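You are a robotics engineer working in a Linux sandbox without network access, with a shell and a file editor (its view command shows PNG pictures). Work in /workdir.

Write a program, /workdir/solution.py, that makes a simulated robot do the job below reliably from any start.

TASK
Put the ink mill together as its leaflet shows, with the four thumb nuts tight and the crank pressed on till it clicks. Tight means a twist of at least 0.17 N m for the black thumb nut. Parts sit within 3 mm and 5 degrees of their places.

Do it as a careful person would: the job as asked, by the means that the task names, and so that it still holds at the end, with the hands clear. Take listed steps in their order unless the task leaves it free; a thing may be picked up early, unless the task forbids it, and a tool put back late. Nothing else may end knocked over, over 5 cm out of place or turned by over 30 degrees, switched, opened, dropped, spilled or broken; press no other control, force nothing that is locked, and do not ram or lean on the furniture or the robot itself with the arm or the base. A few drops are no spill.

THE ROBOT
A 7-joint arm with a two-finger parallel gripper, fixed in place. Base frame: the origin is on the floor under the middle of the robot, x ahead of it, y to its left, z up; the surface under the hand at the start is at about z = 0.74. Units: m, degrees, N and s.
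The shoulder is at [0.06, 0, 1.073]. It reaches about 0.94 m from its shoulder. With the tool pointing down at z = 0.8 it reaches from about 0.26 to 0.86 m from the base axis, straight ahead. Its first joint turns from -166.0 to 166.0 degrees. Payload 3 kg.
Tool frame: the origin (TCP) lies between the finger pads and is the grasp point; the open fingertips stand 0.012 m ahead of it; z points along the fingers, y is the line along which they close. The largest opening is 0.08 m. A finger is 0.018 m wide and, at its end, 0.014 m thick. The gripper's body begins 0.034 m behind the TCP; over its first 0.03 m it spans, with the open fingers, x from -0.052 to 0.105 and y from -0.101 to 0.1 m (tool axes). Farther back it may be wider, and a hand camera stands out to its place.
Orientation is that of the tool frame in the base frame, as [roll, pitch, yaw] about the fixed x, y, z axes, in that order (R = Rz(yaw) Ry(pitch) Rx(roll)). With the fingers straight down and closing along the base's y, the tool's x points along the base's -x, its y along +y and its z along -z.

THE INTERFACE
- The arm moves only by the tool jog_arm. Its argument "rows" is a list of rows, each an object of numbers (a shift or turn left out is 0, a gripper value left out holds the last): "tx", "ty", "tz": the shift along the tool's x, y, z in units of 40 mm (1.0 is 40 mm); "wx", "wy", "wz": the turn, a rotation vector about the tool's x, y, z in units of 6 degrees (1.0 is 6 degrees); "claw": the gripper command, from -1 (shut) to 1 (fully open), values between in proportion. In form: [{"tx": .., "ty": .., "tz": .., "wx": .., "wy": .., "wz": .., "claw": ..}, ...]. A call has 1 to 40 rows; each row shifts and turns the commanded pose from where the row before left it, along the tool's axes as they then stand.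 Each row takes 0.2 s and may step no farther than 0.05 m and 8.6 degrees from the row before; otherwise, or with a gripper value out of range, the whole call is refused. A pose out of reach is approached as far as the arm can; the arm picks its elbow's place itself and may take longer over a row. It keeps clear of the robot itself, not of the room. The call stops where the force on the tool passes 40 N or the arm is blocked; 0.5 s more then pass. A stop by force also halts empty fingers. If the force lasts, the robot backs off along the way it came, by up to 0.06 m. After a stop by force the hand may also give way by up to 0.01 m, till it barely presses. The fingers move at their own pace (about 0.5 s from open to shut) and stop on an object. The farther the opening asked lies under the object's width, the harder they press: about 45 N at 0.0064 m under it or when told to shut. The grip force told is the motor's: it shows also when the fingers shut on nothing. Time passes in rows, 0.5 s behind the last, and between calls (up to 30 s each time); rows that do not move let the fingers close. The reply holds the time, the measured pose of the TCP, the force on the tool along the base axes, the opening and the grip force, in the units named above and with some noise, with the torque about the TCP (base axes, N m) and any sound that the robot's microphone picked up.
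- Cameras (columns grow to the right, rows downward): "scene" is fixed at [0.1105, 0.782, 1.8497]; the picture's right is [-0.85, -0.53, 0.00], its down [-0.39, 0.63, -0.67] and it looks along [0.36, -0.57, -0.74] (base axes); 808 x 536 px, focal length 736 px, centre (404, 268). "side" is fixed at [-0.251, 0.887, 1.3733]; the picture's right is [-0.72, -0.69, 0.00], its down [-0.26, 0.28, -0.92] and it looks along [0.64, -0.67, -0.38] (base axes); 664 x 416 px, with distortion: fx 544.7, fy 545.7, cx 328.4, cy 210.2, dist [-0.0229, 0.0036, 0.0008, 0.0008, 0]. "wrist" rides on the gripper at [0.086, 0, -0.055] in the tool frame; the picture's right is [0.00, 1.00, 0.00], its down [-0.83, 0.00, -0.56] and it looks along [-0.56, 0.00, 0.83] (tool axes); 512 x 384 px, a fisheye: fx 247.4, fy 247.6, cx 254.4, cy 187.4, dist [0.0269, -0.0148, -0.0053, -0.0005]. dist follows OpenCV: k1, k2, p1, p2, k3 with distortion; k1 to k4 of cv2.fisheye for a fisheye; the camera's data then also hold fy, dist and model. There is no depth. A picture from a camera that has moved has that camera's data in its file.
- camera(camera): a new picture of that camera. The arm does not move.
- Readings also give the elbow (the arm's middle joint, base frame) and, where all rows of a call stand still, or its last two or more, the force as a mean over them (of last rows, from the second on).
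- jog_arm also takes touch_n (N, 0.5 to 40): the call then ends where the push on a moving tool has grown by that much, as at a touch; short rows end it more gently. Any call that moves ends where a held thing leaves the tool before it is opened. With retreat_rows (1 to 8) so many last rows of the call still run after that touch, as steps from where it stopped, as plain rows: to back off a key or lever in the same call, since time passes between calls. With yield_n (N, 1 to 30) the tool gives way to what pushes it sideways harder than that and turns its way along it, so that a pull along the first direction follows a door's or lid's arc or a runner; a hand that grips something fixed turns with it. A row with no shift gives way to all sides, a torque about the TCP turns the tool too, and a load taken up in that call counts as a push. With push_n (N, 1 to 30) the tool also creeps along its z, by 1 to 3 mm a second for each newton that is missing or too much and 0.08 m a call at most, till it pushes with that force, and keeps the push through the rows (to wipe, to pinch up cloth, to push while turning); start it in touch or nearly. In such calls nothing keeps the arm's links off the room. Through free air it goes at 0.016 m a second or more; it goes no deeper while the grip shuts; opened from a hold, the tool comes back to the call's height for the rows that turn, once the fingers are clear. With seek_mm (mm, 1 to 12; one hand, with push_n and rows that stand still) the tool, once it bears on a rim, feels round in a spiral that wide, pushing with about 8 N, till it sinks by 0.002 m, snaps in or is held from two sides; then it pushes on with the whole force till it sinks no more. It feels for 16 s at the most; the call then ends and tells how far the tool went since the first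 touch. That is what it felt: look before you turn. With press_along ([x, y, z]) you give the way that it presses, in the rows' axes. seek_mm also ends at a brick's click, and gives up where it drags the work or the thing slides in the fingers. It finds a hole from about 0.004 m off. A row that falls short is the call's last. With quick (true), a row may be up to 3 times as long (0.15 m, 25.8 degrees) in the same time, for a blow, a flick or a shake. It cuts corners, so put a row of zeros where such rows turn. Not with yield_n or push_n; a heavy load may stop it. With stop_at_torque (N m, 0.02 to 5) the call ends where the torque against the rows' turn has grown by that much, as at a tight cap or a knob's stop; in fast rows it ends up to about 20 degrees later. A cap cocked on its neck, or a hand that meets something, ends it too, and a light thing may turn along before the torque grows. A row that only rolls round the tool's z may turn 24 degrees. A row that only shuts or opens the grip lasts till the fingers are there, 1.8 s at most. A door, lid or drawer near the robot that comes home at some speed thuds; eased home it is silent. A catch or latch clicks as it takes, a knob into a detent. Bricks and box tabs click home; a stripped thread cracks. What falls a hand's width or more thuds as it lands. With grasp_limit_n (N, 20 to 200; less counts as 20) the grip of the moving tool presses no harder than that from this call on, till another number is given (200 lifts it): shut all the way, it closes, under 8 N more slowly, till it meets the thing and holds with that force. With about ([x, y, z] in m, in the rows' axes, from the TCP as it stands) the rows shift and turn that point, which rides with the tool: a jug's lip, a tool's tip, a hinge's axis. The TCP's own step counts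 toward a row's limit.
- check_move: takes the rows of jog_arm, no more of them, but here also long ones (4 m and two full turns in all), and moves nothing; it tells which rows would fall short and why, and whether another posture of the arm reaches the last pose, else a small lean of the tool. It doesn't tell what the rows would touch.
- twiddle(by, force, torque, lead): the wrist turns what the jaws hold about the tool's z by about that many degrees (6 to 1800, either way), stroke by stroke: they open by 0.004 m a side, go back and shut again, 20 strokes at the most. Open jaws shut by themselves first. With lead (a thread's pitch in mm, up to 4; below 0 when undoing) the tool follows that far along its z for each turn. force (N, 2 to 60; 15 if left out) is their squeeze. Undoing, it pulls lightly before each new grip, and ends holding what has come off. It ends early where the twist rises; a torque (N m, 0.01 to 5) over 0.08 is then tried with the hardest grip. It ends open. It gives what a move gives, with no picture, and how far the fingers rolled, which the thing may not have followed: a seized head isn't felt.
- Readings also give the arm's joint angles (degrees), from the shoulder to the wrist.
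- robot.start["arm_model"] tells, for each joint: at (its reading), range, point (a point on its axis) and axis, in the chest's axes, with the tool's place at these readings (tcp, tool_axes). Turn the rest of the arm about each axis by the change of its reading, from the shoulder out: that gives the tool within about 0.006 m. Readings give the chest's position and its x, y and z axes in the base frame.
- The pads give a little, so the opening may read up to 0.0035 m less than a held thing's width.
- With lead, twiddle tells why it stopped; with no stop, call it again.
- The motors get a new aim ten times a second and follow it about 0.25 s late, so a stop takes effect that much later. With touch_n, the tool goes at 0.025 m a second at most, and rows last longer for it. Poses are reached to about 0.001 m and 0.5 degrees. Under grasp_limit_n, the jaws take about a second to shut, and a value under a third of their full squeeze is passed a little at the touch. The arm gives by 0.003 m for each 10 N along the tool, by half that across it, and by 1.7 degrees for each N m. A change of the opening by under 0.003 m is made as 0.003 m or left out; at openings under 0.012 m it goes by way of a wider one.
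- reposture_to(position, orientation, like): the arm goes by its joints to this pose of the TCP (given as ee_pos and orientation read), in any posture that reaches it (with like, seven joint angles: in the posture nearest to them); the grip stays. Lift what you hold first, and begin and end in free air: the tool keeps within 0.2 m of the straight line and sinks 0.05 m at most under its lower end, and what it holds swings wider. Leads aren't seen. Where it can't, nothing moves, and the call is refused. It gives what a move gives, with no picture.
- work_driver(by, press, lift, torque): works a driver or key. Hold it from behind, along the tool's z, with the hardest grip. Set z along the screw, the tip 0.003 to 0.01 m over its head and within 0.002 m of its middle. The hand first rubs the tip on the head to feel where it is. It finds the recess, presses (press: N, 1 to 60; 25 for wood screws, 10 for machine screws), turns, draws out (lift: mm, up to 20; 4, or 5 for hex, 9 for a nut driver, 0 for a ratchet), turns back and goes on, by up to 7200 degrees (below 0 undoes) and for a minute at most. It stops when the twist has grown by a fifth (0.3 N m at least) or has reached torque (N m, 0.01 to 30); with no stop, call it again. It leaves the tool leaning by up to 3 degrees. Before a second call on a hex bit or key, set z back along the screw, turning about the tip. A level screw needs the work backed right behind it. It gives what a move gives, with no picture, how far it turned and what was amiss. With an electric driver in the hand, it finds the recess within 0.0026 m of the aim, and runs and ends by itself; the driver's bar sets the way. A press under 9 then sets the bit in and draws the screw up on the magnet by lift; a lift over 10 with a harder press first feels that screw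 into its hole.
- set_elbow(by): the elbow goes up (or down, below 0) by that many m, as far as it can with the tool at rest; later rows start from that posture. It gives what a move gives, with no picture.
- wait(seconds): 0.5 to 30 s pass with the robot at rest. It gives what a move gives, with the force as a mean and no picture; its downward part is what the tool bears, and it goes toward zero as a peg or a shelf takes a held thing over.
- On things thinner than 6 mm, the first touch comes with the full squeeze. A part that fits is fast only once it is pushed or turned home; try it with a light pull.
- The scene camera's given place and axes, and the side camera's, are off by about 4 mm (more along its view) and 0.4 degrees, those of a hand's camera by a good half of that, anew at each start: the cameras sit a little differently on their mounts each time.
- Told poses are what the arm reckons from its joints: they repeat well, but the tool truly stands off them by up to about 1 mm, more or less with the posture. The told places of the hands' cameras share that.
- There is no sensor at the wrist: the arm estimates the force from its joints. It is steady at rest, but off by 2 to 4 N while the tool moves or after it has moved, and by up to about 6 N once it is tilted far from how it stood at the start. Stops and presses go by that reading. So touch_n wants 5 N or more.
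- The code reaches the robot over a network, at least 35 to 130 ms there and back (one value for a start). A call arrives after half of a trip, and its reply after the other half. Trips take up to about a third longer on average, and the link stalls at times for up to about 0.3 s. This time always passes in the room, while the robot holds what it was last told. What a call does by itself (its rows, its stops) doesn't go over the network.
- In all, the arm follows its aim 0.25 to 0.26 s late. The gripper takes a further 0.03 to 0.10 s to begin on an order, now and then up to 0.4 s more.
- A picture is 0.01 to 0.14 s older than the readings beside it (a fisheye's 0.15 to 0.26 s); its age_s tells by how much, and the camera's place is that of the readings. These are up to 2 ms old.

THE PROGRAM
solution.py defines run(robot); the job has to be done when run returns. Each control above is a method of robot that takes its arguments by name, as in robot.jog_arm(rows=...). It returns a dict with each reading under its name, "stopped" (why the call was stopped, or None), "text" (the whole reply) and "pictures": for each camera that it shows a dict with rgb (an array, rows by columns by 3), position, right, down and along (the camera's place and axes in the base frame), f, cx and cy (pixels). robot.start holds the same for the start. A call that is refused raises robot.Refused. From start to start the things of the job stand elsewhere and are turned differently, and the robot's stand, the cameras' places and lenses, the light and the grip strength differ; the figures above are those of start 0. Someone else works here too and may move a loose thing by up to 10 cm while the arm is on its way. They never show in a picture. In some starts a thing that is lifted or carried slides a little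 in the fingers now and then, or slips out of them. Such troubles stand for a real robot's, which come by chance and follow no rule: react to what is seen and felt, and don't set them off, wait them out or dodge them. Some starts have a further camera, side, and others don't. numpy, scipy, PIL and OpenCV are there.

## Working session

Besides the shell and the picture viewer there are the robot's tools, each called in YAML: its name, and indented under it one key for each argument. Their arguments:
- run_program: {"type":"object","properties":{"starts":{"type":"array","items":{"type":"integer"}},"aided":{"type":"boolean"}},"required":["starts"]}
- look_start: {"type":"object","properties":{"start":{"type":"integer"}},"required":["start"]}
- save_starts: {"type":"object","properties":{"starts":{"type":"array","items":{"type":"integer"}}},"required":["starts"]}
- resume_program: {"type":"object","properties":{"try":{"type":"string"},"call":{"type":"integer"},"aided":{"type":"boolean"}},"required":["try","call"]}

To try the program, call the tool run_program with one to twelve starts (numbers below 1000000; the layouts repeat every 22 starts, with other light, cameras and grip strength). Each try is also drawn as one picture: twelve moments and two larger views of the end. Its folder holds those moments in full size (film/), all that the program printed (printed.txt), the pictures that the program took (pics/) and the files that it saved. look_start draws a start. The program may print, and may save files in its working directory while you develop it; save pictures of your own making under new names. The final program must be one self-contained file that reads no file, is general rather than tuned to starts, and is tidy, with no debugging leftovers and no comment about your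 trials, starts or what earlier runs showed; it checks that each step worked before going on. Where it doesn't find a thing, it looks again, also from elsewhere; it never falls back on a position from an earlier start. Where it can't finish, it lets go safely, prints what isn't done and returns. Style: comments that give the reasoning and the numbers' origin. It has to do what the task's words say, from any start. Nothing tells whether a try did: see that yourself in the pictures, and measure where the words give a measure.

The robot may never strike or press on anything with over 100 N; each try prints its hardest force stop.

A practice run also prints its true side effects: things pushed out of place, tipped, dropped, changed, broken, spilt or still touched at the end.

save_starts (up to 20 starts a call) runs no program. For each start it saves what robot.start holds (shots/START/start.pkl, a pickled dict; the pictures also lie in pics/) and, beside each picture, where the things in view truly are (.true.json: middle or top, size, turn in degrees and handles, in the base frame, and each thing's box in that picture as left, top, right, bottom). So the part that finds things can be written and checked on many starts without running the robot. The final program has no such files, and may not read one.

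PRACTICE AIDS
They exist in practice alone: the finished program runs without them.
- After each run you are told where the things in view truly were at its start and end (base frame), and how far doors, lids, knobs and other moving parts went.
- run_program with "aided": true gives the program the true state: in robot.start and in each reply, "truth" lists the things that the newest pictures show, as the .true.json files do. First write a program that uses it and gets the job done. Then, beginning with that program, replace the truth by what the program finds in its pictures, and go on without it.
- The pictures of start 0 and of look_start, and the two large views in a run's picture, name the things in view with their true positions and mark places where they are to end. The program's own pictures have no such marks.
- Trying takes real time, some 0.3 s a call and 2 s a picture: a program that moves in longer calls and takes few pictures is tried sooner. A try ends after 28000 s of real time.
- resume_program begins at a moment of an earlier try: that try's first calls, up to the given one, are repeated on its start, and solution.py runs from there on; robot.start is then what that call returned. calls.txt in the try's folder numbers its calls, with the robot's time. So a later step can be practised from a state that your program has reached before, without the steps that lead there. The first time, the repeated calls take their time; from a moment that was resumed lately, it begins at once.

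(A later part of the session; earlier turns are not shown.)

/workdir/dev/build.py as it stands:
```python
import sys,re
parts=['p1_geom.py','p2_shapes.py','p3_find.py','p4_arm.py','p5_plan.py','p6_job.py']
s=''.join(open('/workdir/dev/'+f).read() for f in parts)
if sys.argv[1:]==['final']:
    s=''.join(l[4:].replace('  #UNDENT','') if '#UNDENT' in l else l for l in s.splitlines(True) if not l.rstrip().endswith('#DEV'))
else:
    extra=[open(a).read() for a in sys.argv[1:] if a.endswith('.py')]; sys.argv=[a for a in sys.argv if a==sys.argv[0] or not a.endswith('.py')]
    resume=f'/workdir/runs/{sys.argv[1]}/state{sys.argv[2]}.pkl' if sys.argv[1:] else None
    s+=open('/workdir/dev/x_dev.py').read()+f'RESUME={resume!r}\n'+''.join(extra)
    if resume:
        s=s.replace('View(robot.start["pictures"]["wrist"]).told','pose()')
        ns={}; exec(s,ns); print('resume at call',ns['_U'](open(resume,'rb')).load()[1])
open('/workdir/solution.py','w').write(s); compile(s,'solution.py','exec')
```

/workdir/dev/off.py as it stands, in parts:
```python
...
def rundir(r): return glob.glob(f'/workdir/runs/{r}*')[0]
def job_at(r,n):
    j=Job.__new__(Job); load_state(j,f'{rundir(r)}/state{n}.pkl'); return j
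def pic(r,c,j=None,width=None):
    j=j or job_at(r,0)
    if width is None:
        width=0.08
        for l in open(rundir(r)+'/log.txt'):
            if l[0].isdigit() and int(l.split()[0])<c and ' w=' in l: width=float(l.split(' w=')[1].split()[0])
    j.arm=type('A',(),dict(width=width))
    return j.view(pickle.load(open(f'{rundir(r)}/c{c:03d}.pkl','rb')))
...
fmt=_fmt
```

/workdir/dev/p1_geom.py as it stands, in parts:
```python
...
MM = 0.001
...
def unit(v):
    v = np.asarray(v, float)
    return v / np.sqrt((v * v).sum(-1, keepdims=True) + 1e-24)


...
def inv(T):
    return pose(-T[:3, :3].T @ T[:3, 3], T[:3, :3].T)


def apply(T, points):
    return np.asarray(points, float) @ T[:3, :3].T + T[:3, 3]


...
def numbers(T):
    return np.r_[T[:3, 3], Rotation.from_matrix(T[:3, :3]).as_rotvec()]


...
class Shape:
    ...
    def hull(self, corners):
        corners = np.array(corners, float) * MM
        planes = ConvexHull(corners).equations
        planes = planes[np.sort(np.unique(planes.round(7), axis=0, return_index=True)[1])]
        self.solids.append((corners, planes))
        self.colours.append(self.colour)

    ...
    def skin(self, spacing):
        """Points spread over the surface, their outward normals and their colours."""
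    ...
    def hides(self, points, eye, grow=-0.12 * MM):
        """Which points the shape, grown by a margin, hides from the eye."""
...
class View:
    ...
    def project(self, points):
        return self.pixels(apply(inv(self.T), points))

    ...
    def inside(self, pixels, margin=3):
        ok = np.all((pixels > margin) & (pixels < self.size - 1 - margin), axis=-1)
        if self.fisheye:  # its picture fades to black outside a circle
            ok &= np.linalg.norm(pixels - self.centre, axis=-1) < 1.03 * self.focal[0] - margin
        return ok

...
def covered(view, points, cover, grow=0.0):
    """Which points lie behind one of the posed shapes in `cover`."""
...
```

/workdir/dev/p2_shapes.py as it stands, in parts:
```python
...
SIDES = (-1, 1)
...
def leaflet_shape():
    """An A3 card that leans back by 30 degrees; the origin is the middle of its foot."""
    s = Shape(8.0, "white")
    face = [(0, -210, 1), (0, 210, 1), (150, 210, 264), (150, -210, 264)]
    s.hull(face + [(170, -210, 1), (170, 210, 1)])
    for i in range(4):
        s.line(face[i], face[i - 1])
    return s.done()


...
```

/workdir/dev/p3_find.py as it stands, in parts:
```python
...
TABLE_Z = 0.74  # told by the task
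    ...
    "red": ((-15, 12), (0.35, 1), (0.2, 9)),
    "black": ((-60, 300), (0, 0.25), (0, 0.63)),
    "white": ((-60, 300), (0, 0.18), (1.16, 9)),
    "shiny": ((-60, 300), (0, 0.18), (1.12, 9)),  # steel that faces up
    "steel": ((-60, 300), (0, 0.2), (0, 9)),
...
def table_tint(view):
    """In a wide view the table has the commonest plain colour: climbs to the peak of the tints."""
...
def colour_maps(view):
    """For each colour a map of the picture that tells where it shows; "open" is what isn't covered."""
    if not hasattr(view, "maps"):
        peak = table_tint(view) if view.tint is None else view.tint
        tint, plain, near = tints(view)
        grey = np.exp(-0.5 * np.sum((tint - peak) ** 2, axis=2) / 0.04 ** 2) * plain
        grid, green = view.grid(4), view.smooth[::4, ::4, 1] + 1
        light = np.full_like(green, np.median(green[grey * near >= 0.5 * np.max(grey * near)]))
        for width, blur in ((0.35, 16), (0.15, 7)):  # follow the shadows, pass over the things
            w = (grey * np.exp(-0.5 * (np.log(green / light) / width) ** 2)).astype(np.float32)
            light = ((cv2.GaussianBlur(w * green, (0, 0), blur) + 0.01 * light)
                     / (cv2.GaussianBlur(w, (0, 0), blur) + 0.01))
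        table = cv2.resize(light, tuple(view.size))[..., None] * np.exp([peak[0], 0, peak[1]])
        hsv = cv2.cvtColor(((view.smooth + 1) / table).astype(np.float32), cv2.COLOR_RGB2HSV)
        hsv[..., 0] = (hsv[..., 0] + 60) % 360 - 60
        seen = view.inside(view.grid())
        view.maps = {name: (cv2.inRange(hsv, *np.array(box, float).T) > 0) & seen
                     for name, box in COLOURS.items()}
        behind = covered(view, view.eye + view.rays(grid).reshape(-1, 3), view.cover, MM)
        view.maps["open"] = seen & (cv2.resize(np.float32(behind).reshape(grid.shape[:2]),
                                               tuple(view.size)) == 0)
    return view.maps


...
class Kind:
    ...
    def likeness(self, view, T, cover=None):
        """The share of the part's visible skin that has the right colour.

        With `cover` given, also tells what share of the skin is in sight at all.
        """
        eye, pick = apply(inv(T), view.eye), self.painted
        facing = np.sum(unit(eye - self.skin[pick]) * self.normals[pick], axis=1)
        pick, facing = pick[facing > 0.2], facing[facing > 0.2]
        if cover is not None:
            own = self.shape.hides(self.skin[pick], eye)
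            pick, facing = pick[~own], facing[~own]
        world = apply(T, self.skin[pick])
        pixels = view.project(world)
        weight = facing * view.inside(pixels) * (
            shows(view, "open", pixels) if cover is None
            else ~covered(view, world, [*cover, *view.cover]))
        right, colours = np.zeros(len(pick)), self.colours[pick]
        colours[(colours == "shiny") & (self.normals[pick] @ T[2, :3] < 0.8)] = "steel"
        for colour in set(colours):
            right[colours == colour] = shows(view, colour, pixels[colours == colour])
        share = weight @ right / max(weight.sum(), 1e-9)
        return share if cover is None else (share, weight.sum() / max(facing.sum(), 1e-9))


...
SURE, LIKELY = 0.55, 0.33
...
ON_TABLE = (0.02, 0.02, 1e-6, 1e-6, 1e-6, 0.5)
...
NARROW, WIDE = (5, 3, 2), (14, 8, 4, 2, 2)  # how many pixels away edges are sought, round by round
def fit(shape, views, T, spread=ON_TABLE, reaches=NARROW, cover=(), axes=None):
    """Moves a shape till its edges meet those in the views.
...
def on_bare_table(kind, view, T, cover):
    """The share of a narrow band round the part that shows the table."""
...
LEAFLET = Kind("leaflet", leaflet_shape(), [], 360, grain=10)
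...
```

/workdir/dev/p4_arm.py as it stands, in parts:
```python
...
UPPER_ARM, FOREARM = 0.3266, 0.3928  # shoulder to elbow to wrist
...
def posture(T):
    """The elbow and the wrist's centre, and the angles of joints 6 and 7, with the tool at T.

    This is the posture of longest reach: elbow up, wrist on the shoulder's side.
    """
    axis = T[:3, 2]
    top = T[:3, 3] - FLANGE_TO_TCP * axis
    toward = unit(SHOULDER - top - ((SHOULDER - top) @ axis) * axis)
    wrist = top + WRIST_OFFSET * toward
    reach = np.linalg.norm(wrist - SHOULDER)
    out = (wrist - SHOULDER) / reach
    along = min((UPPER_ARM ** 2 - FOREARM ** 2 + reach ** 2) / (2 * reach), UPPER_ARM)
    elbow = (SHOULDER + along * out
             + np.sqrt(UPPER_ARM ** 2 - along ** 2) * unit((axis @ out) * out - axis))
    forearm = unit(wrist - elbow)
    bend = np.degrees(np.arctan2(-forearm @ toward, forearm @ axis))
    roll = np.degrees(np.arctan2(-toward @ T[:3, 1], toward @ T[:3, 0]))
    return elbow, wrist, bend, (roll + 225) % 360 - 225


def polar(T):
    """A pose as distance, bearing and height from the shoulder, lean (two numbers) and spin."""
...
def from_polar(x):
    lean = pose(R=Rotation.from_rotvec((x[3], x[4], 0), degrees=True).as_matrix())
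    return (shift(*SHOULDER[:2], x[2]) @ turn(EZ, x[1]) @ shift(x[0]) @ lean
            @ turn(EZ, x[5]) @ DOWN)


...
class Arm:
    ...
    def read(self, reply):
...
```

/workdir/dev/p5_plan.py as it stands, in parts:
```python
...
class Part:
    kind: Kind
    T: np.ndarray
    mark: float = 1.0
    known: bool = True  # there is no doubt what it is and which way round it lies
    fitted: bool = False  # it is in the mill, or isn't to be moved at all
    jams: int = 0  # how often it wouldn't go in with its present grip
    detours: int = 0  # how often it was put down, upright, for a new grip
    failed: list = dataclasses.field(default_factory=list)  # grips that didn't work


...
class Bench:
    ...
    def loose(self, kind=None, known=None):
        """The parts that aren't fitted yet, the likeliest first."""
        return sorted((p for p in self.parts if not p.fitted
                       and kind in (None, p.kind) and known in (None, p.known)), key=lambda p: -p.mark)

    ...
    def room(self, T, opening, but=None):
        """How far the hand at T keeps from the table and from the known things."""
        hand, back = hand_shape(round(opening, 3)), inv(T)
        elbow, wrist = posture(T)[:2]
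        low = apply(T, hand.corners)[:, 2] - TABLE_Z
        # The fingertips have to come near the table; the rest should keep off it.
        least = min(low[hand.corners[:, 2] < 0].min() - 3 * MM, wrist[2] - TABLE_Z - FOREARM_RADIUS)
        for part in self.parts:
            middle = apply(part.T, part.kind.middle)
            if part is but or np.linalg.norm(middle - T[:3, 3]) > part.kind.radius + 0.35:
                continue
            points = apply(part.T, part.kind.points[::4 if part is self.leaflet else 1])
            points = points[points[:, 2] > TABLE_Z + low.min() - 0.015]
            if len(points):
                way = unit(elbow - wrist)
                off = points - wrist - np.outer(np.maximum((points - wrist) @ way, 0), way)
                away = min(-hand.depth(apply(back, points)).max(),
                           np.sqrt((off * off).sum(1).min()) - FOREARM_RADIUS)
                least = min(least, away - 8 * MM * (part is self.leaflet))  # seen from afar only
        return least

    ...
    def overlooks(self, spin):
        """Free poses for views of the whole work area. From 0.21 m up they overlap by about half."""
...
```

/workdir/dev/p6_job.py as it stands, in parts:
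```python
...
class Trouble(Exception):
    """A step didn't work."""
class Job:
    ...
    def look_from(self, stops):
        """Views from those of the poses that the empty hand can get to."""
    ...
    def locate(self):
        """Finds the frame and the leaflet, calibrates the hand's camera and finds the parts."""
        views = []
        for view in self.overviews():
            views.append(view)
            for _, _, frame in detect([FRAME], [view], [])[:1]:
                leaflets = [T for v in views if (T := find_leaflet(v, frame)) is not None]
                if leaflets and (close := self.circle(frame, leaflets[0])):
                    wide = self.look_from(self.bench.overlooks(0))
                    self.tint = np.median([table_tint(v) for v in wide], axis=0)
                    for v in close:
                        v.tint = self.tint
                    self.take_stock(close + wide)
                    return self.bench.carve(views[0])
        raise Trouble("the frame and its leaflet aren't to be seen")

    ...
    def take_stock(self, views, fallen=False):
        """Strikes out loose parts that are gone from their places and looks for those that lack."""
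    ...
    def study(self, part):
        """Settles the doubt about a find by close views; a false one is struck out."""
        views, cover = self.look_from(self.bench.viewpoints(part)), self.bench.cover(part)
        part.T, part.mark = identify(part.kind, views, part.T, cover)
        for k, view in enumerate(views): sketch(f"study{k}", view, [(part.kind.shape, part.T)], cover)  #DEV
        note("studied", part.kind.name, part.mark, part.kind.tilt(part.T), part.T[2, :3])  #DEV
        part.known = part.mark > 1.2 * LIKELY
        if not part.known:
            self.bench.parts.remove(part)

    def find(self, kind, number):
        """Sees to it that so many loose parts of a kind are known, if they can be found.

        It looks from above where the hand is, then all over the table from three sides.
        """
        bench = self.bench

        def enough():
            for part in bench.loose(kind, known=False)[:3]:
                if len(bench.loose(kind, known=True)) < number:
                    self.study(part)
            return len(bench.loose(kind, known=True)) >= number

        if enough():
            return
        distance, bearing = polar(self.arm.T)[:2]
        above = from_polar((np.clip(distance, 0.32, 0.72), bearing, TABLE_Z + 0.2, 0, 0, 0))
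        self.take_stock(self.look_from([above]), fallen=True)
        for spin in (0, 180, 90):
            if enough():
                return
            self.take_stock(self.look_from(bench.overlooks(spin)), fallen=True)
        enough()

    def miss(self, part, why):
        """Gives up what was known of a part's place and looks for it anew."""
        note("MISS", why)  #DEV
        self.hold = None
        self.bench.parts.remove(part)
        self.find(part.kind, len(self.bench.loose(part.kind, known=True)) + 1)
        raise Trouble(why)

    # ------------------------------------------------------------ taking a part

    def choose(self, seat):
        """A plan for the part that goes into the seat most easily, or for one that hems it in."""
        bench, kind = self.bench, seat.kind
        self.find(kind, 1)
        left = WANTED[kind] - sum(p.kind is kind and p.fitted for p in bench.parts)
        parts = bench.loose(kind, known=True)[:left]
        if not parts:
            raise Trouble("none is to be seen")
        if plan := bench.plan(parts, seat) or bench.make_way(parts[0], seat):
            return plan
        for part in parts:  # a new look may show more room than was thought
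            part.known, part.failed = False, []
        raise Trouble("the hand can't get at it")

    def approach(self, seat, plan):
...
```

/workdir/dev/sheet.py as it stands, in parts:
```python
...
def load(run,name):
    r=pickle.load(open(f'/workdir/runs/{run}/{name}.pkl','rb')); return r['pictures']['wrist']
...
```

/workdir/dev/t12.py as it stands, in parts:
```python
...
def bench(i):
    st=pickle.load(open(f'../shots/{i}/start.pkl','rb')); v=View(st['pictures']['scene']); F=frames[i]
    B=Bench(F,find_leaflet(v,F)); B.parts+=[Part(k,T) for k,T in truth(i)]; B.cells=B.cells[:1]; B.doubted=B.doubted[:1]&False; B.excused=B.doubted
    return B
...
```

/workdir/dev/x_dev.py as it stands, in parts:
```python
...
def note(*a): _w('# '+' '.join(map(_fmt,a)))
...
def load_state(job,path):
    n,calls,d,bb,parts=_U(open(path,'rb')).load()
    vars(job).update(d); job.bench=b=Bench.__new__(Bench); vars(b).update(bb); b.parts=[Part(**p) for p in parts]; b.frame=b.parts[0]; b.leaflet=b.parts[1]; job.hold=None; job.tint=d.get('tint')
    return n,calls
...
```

```bash
cd /workdir/dev; sed -i 's/^        seen = view.inside(view.grid())$/        view.hsv = hsv  #DEV\n&/' p3_find.py; cat > t13.py <<'E'
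from off import *
rows={}
for r in sys.argv[2:]:
    d=rundir(r); n=len(glob.glob(d+'/state*'))
    js=[]
    for k in range(n):
        j=Job.__new__(Job); _,c=load_state(j,f'{d}/state{k}.pkl'); js.append((c,j))
    cs=sorted(int(os.path.basename(f)[1:4]) for f in glob.glob(d+'/c[0-9]*.pkl'))
    j=js[0][1]; pre=[c for c in cs if c<=js[0][0]]
    tint=np.median([table_tint(pic(r,c,j)) for c in pre[4:10]],axis=0)
    todo=[(c,j) for c in pre[:10]]+[(next((c for c in cs if c>c0),None),jj) for c0,jj in js]
    for c,jj in todo:
        if c is None: continue
        jj.tint=tint; v=pic(r,c,jj); colour_maps(v)
        for p in jj.bench.loose():
            k=p.kind; mid=apply(p.T,k.middle)
            if p.mark<0.5 or np.linalg.norm(mid-v.eye)>0.3 or not v.inside(v.project(mid),10): continue
            cover=jj.bench.cover(p)
            if k.likeness(v,p.T,cover)[1]<0.7: continue
            T,sup=fit(k.shape,[v],p.T,ON_TABLE,NARROW,cover)
            if sup<0.6: continue
            eye,pick=apply(inv(T),v.eye),k.painted
            f=np.sum(unit(eye-k.skin[pick])*k.normals[pick],axis=1); pick=pick[f>0.3]; pick=pick[~k.shape.hides(k.skin[pick],eye)]
            w=apply(T,k.skin[pick]); ok=~covered(v,w,[*cover,*v.cover])&v.inside(v.project(w)); pick=pick[ok]
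            u,vv=np.rint(v.project(w[ok])).astype(int).T
            rows.setdefault(k.name,[]).append((r,c,sup,on_bare_table(k,v,T,cover),k.colours[pick],k.normals[pick]@T[2,:3],v.hsv[vv,u],np.linalg.norm(mid-v.eye)))
pickle.dump(rows,open(sys.argv[1],'wb'))
E
(python t13.py h1.pkl 008_start2 011_start3 011_start4 012_start11 012_start12 012_start16 012_start8 > o1.txt 2>&1 &); python t13.py h2.pkl 013_start0 013_start9 013_start13 014_start7 014_start13; sleep 10; cat o1.txt; cat > t14.py <<'E'
import pickle,numpy as np
np.set_printoptions(precision=2,suppress=True,linewidth=170)
R={}
for f in ('h1.pkl','h2.pkl'):
    for k,v in pickle.load(open(f,'rb')).items(): R.setdefault(k,[]).extend(v)
if __name__=='__main__':
  for k,v in R.items():
    print(k,len(v),'sup',np.percentile([x[2] for x in v],[5,50]),'bare',np.percentile([x[3] for x in v],[5,50]))
    for c in set(np.concatenate([x[4] for x in v])):
        for up in (True,False):
            med=[np.median(x[6][m],axis=0) for x in v if (m:=(x[4]==c)&((x[5]>0.6)==up)).sum()>8]
            if len(med)>3:
                P=np.percentile(med,[2,50,98],axis=0).T; print('   ',c,'up' if up else 'side',len(med),'H',P[0].round(),'S',P[1],'V',P[2])
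E
python t14.py
```

```text
Traceback (most recent call last):
  File "/workdir/dev/t13.py", line 7, in <module>
    j=Job.__new__(Job); _,c=load_state(j,f'{d}/state{k}.pkl'); js.append((c,j))
                            ~~~~~~~~~~^^^^^^^^^^^^^^^^^^^^^^^
  File "<string>", line 2080, in load_state
EOFError: Ran out of inputTraceback (most recent call last):
  File "/workdir/dev/t14.py", line 5, in <module>
    for k,v in pickle.load(open(f,'rb')).items(): R.setdefault(k,[]).extend(v)
                           ~~~~^^^^^^^^
FileNotFoundError: [Errno 2] No such file or directory: 'h1.pkl'
```

```bash
cd /workdir/dev; ls -la ../runs/*/state*.pkl | awk '$5==0'; sed -i "s/n=len(glob.glob(d+'\/state\*'))/n=sum(os.path.getsize(f)>0 for f in glob.glob(d+'\/state*'))/" t13.py; python t13.py h1.pkl 008_start2 011_start3 011_start4 012_start11 012_start12 012_start16 012_start8;  python t14.py
```

```text
-rw-r--r-- 1 agent agent       0 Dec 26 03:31 ../runs/012_start0/state1.pkl
-rw-r--r-- 1 agent agent       0 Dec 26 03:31 ../runs/012_start11/state1.pkl
-rw-r--r-- 1 agent agent       0 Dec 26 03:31 ../runs/012_start12/state1.pkl
-rw-r--r-- 1 agent agent       0 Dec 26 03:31 ../runs/012_start13/state1.pkl
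-rw-r--r-- 1 agent agent       0 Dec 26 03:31 ../runs/012_start16/state1.pkl
-rw-r--r-- 1 agent agent       0 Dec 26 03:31 ../runs/012_start7/state1.pkl
-rw-r--r-- 1 agent agent       0 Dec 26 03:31 ../runs/012_start8/state1.pkl
-rw-r--r-- 1 agent agent       0 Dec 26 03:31 ../runs/012_start9/state1.pkl
hopper 32 sup [0.83 0.95] bare [0.99 1.  ]
    copper up 32 H [18. 20. 21.] S [0.64 0.7  0.79] V [0.85 1.   1.49]
    copper side 30 H [19. 21. 22.] S [0.58 0.68 0.75] V [0.65 0.8  1.  ]
bearing block 195 sup [0.73 0.86] bare [0.99 1.  ]
    brass up 195 H [37. 39. 46.] S [0.37 0.55 0.66] V [0.92 1.26 1.9 ]
    brass side 180 H [36. 40. 42.] S [0.49 0.63 0.75] V [0.55 0.68 0.89]
thumb nut 160 sup [0.85 0.98] bare [1. 1.]
    black up 159 H [-26.  23. 273.] S [0.03 0.04 0.08] V [0.35 0.51 0.78]
    black side 153 H [  2.  31. 109.] S [0.03 0.08 0.18] V [0.17 0.24 0.34]
    brass side 25 H [31. 37. 44.] S [0.14 0.24 0.42] V [0.18 0.29 0.4 ]
white roller 47 sup [0.64 0.76] bare [0.68 0.79]
    brown up 27 H [21. 22. 25.] S [0.36 0.47 0.62] V [0.65 0.84 0.96]
    brown side 40 H [23. 25. 26.] S [0.41 0.6  0.67] V [0.38 0.49 0.88]
    white up 47 H [ 3. 19. 27.] S [0.03 0.05 0.1 ] V [1.61 1.91 2.15]
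    white side 47 H [18. 26. 30.] S [0.06 0.1  0.13] V [0.89 1.09 1.74]
cap bar 66 sup [0.68 0.85] bare [1. 1.]
    shiny up 66 H [-23. 240. 268.] S [0.02 0.05 0.08] V [1.2  1.69 2.27]
    shiny side 43 H [ 22. 166. 249.] S [0.01 0.02 0.04] V [0.62 0.72 0.94]
guard 15 sup [0.67 0.76] bare [0.81 1.  ]
    red up 14 H [4. 5. 5.] S [0.61 0.69 0.72] V [1.03 1.36 1.46]
    red side 15 H [4. 5. 6.] S [0.62 0.7  0.77] V [0.67 1.07 1.3 ]
dish 18 sup [0.68 0.75] bare [1. 1.]
    blue up 18 H [224. 224. 226.] S [0.39 0.48 0.51] V [1.01 1.09 1.21]
    blue side 8 H [222. 223. 223.] S [0.41 0.48 0.5 ] V [0.61 0.88 1.05]
crank 27 sup [0.61 0.74] bare [0.98 1.  ]
    steel up 27 H [ -9.  20. 254.] S [0.03 0.04 0.05] V [1.07 1.25 1.58]
    steel side 26 H [  5.  37. 239.] S [0.01 0.03 0.06] V [0.49 0.64 0.87]
    brown up 27 H [18. 21. 24.] S [0.26 0.38 0.5 ] V [0.56 0.71 0.79]
    brown side 26 H [21. 24. 26.] S [0.34 0.45 0.55] V [0.28 0.46 0.72]
drive roller 15 sup [0.63 0.69] bare [0.65 0.76]
    brown up 10 H [22. 23. 24.] S [0.43 0.48 0.61] V [0.78 0.85 0.96]
    brown side 12 H [23. 24. 25.] S [0.5  0.6  0.66] V [0.44 0.47 0.9 ]
    dull up 15 H [-19. 254. 268.] S [0.03 0.04 0.05] V [0.76 1.   1.12]
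    dull side 15 H [  2.  20. 193.] S [0.04 0.05 0.1 ] V [0.48 0.7  0.91]
```

```bash
cd /workdir/dev; python - <<'E'
s=open('p3_find.py').read()
s=s.replace('''    "black": ((-60, 300), (0, 0.25), (0, 0.63)),
''','''    "black": ((-60, 300), (0, 0.25), (0, 0.63)),
    "sheen": ((-60, 300), (0, 0.25), (0, 0.88)),  # black that faces up
''')
s=s.replace('''        colours[(colours == "shiny") & (self.normals[pick] @ T[2, :3] < 0.8)] = "steel"
''','''        up = self.normals[pick] @ T[2, :3] > 0.75  # the light comes from above
        colours[((colours == "shiny") | (colours == "white")) & ~up] = "steel"
        colours[(colours == "black") & up] = "sheen"
''')
open('p3_find.py','w').write(s)
s=open('p2_shapes.py').read()
s=s.replace('''    face = [(0, -210, 1), (0, 210, 1), (150, 210, 264), (150, -210, 264)]
    s.hull(face + [(170, -210, 1), (170, 210, 1)])
''','''    face = [(0, -210, 4), (0, 210, 4), (150, 210, 267), (150, -210, 267)]
    s.hull(face + [(x, k * 210, 0) for x in (0, 170) for k in SIDES])
''')
open('p2_shapes.py','w').write(s)
s=open('p4_arm.py').read()
s=s.replace('''    along = min((UPPER_ARM ** 2 - FOREARM ** 2 + reach ** 2) / (2 * reach), UPPER_ARM)''','''    along = np.clip((UPPER_ARM ** 2 - FOREARM ** 2 + reach ** 2) / (2 * reach), -UPPER_ARM, UPPER_ARM)''')
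open('p4_arm.py','w').write(s)
s=open('p5_plan.py').read()
s=s.replace('''away - 8 * MM * (part is self.leaflet))  # seen from afar only''','''away - 5 * MM * (part is self.leaflet))  # its top is seen from afar only''')
s=s.replace('''    fitted: bool = False ''','''    studied: bool = False  # it has been looked at from close by
    fitted: bool = False ''')
open('p5_plan.py','w').write(s)
s=open('p6_job.py').read()
s=s.replace('''                    self.take_stock(close + wide)
''','''                    self.bench.leaflet.T = fit(LEAFLET.shape, close + wide, leaflets[0], ON_TABLE,
                                               (20, *WIDE), self.bench.cover(self.bench.leaflet))[0]
                    note("leaflet", numbers(inv(leaflets[0]) @ self.bench.leaflet.T))  #DEV
                    self.take_stock(close + wide)
''')
s=s.replace('''        part.known = part.mark > 1.2 * LIKELY
        if not part.known:
            self.bench.parts.remove(part)
''','''        part.studied, part.known = True, part.mark > 0.9 * SURE
        if part.mark < LIKELY:
            self.bench.parts.remove(part)
''')
a=s.index('    def find(self'); b=s.index('    # ------------------------------------------------------------ taking a part')
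s=s[:a]+'''    def look_below(self):
        distance, bearing = polar(self.arm.T)[:2]
        above = from_polar((np.clip(distance, 0.32, 0.72), bearing, TABLE_Z + 0.2, 0, 0, 0))
        self.take_stock(self.look_from([above]), fallen=True)

    def find(self, kind, number):
        """Sees to it that so many loose parts of a kind are known, if they can be found.

        It looks all over the table from three sides before it makes do with a doubtful one.
        """
        bench = self.bench

        def lacking():
            return max(0, number - len(bench.loose(kind, known=True)))

        for spin in (None, 0, 180, 90):
            if spin is not None and lacking():
                self.take_stock(self.look_from(bench.overlooks(spin)), fallen=True)
            for part in [p for p in bench.loose(kind, known=False) if not p.studied][:3]:
                if lacking():
                    self.study(part)
        for part in bench.loose(kind, known=False)[:lacking()]:
            part.known = True

    def miss(self, part, why):
        """Gives up what was known of a part's place and looks for it anew."""
        note("MISS", why)  #DEV
        self.hold = None
        self.bench.parts.remove(part)
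        number = len(self.bench.loose(part.kind, known=True)) + 1
        self.look_below()
        self.find(part.kind, number)
        raise Trouble(why)

'''+s[b:]
s=s.replace('''        for part in parts:  # a new look may show more room than was thought
            part.known, part.failed = False, []
        raise Trouble("the hand can't get at it")
''','''        self.miss(parts[0], "the hand can't get at it")  # a new look may show it otherwise
''')
open('p6_job.py','w').write(s)
E
grep -n "p.known or p.mark" p6_job.py
```

```text
126:        sure = [p for p in bench.parts if p.known or p.mark > SURE]
```

```bash
cd /workdir/runs; grep -B0 "left the tool" */log.txt | sed 's/F=.*q=\[[^]]*\]//' | cut -c1-190; grep -h "SLID" */log.txt | cut -c1-100
```

```text
013_start0/log.txt:98 jog_arm ((rows 5)) t=197.8 p=[0.5501, 0.1338, 0.7954]  stopped in row 5: the held thing left the tool; the commanded pose is now the measured one
--
013_start0/log.txt:316 jog_arm ((rows 1)) t=608.5 p=[0.6008, -0.0736, 0.8359]  stops so far: 1, the hardest at 40 N / stopped in row 1: the held thing left the tool; the commanded pose is no
--
013_start13/log.txt:88 jog_arm ((rows 5)) t=169.9 p=[0.792, -0.1748, 0.7945]  stopped in row 5: the held thing left the tool; the commanded pose is now the measured one
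--
013_start13/log.txt:666 jog_arm ((rows 14)) t=1112.4 p=[0.7817, 0.0901, 0.9083]  stops so far: 1, the hardest at 44 N / stopped in row 4: the held thing left the tool; the commanded pose is 
--
013_start9/log.txt:79 jog_arm ((rows 5)) t=173.3 p=[0.7226, 0.3746, 0.7951]  stopped in row 5: the held thing left the tool; the commanded pose is now the measured one
--
013_start9/log.txt:88 jog_arm ((rows 5)) t=190.4 p=[0.7199, 0.3739, 0.7931]  stopped in row 4: the held thing left the tool; the commanded pose is now the measured one
--
013_start9/log.txt:236 jog_arm ((rows 5)) t=421.7 p=[0.3801, 0.1042, 0.7955]  stopped in row 5: the held thing left the tool; the commanded pose is now the measured one
--
014_start7/log.txt:195 jog_arm ((rows 5)) t=402.4 p=[0.4807, 0.4089, 0.8057]  stopped in row 5: the held thing left the tool; the commanded pose is now the measured one
# in hand 0.0023 0.628 [-0.0 0.2 0.3 | -0.1 -0.5 0.1] 0.753 [1.4 -0.0 -0.8 | 1.7 2.7 2.0] SLID
# in hand 0.0529 0.49 [0.7 0.4 -0.6 | -0.1 0.1 -0.3] 0.775 [-1.6 -0.1 3.0 | 0.1 -0.6 -0.1] SLID
# in hand 0.053 0.404 [1.7 -0.3 -0.7 | 0.0 -0.0 -0.3] 0.601 [2.5 0.4 1.9 | 0.6 1.6 1.0] SLID
# in hand 0.0533 0.52 [0.5 0.1 -0.6 | -0.1 0.1 0.2] 0.645 [-0.5 -0.3 1.1 | 0.9 -0.8 -0.3] SLID
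# in hand 0.0136 0.521 [-1.9 0.9 1.2 | -0.2 -0.1 0.3] 0.785 [-2.5 0.3 1.7 | -3.2 -0.5 -0.5] SLID
# in hand 0.0558 0.698 [0.5 0.1 0.2 | 0.0 0.0 0.5] 0.822 [0.2 -0.1 0.8 | -0.5 0.5 0.4] SLID
# in hand 0.0228 0.553 [0.2 0.6 0.4 | 0.0 0.0 -0.0] 0.78 [-0.8 0.7 1.2 | 0.2 -2.2 -0.0] SLID
# in hand 0.0224 0.61 [0.4 0.1 -0.2 | -0.0 -0.1 0.0] 0.771 [-0.5 0.1 0.6 | 0.2 -2.0 0.0] SLID
# in hand 0.0411 0.528 [0.2 0.0 -0.1 | -0.0 -0.1 -0.5] 0.82 [0.5 0.4 -0.2 | 3.4 -1.3 -1.4] SLID
# in hand 0.0411 0.601 [-3.2 0.5 3.7 | 0.2 0.2 -0.1] 0.793 [-3.3 0.6 4.6 | -0.2 -2.0 -0.2] SLID
# in hand 0.0221 0.289 [-0.1 -0.1 0.2 | -0.0 0.0 -0.0] 0.746 [0.4 1.0 6.1 | 0.2 -1.1 0.0] SLID
# in hand 0.0533 0.503 [0.1 0.2 -0.4 | -0.2 -0.0 0.2] 0.715 [-1.5 -0.2 1.5 | -0.0 -0.5 -0.6] SLID
# in hand 0.0133 0.599 [-2.1 -0.3 1.9 | 0.2 -0.1 -1.1] 0.738 [-1.6 -0.2 0.6 | 0.9 -3.3 -1.2] SLID
# or slid 0.295 0.794 [-2.7 0.1 4.9 | 0.4 10.8 -0.2] SLID
```

```bash
cd /workdir/dev; python build.py; cat > t.py <<'E'
from off import *
r='014_start7'
j=job_at(r,0); B=j.bench
cs=sorted(int(os.path.basename(f)[1:4]) for f in glob.glob(rundir(r)+'/c0[012]*.pkl'))[:10]
vs=[pic(r,c,j) for c in cs]
T=B.leaflet.T; B.parts=B.parts[:2]
B.leaflet.T,s=fit(LEAFLET.shape,vs,T,ON_TABLE,(20,*WIDE),B.cover(B.leaflet)); print(fmt(numbers(inv(T)@B.leaflet.T)),s)
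t0=time.time(); j.take_stock(vs); print(time.time()-t0)
E
python t.py | cut -c1-60
```

```text
[-14.7 10.0 -0.0 | -0.0 -0.0 0.3] 0.9868009959324329
# found thumb nut 0.945 [-0.211 0.453 -0.000356] 0
# found thumb nut 0.926 [-0.144 0.0105 -4.26e-05] 0
# found thumb nut 0.911 [-0.215 0.368 -0.000302] 0
# found cap bar 0.898 [-0.0887 0.17 -0.000128] 0
# found cap bar 0.855 [0.108 0.123 -2.75e-05] 0
# found hopper 0.817 [0.0821 0.288 -0.000144] 0
# found bearing block 0.774 [-0.119 0.316 -0.000234] 0
# found guard 0.768 [0.00716 -0.367 0.000258] 0
# found bearing block 0.753 [-0.0223 0.186 -0.000115] 0
# found bearing block 0.747 [-0.177 0.274 -0.000227] 0
# found dish 0.722 [-0.148 -0.375 0.000208] 0
# found bearing block 0.717 [0.137 0.00886 5.73e-05] 0
# found bearing block 0.703 [-0.0546 0.399 -0.000265] 0
# found white roller 0.695 [-0.0471 -0.211 0.0238] 0
# found crank 0.679 [-0.227 -0.239 0.00659] 0
# found bearing block 0.65 [0.131 -0.0973 0.000125] 0
# found thumb nut 0.641 [0.0108 0.27 -0.000158] 0
# found white roller 0.637 [0.0762 -0.212 0.0239] 0
# found drive roller 0.58 [0.0125 -0.211 0.0239] 0
# found cap bar 0.429 [-0.121 -0.567 0.000343] 0
# found bearing block 0.207 [-0.114 0.53 -0.000372] 0
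# found bearing block 0.206 [-0.12 0.509 -0.00036] 0
# found drive roller 0.203 [0.112 -0.176 0.0239] 0
# found crank 0.202 [0.133 0.586 0.00618] 0
# found drive roller 0.199 [-0.00273 0.676 0.0233] 0
14.122890710830688
```

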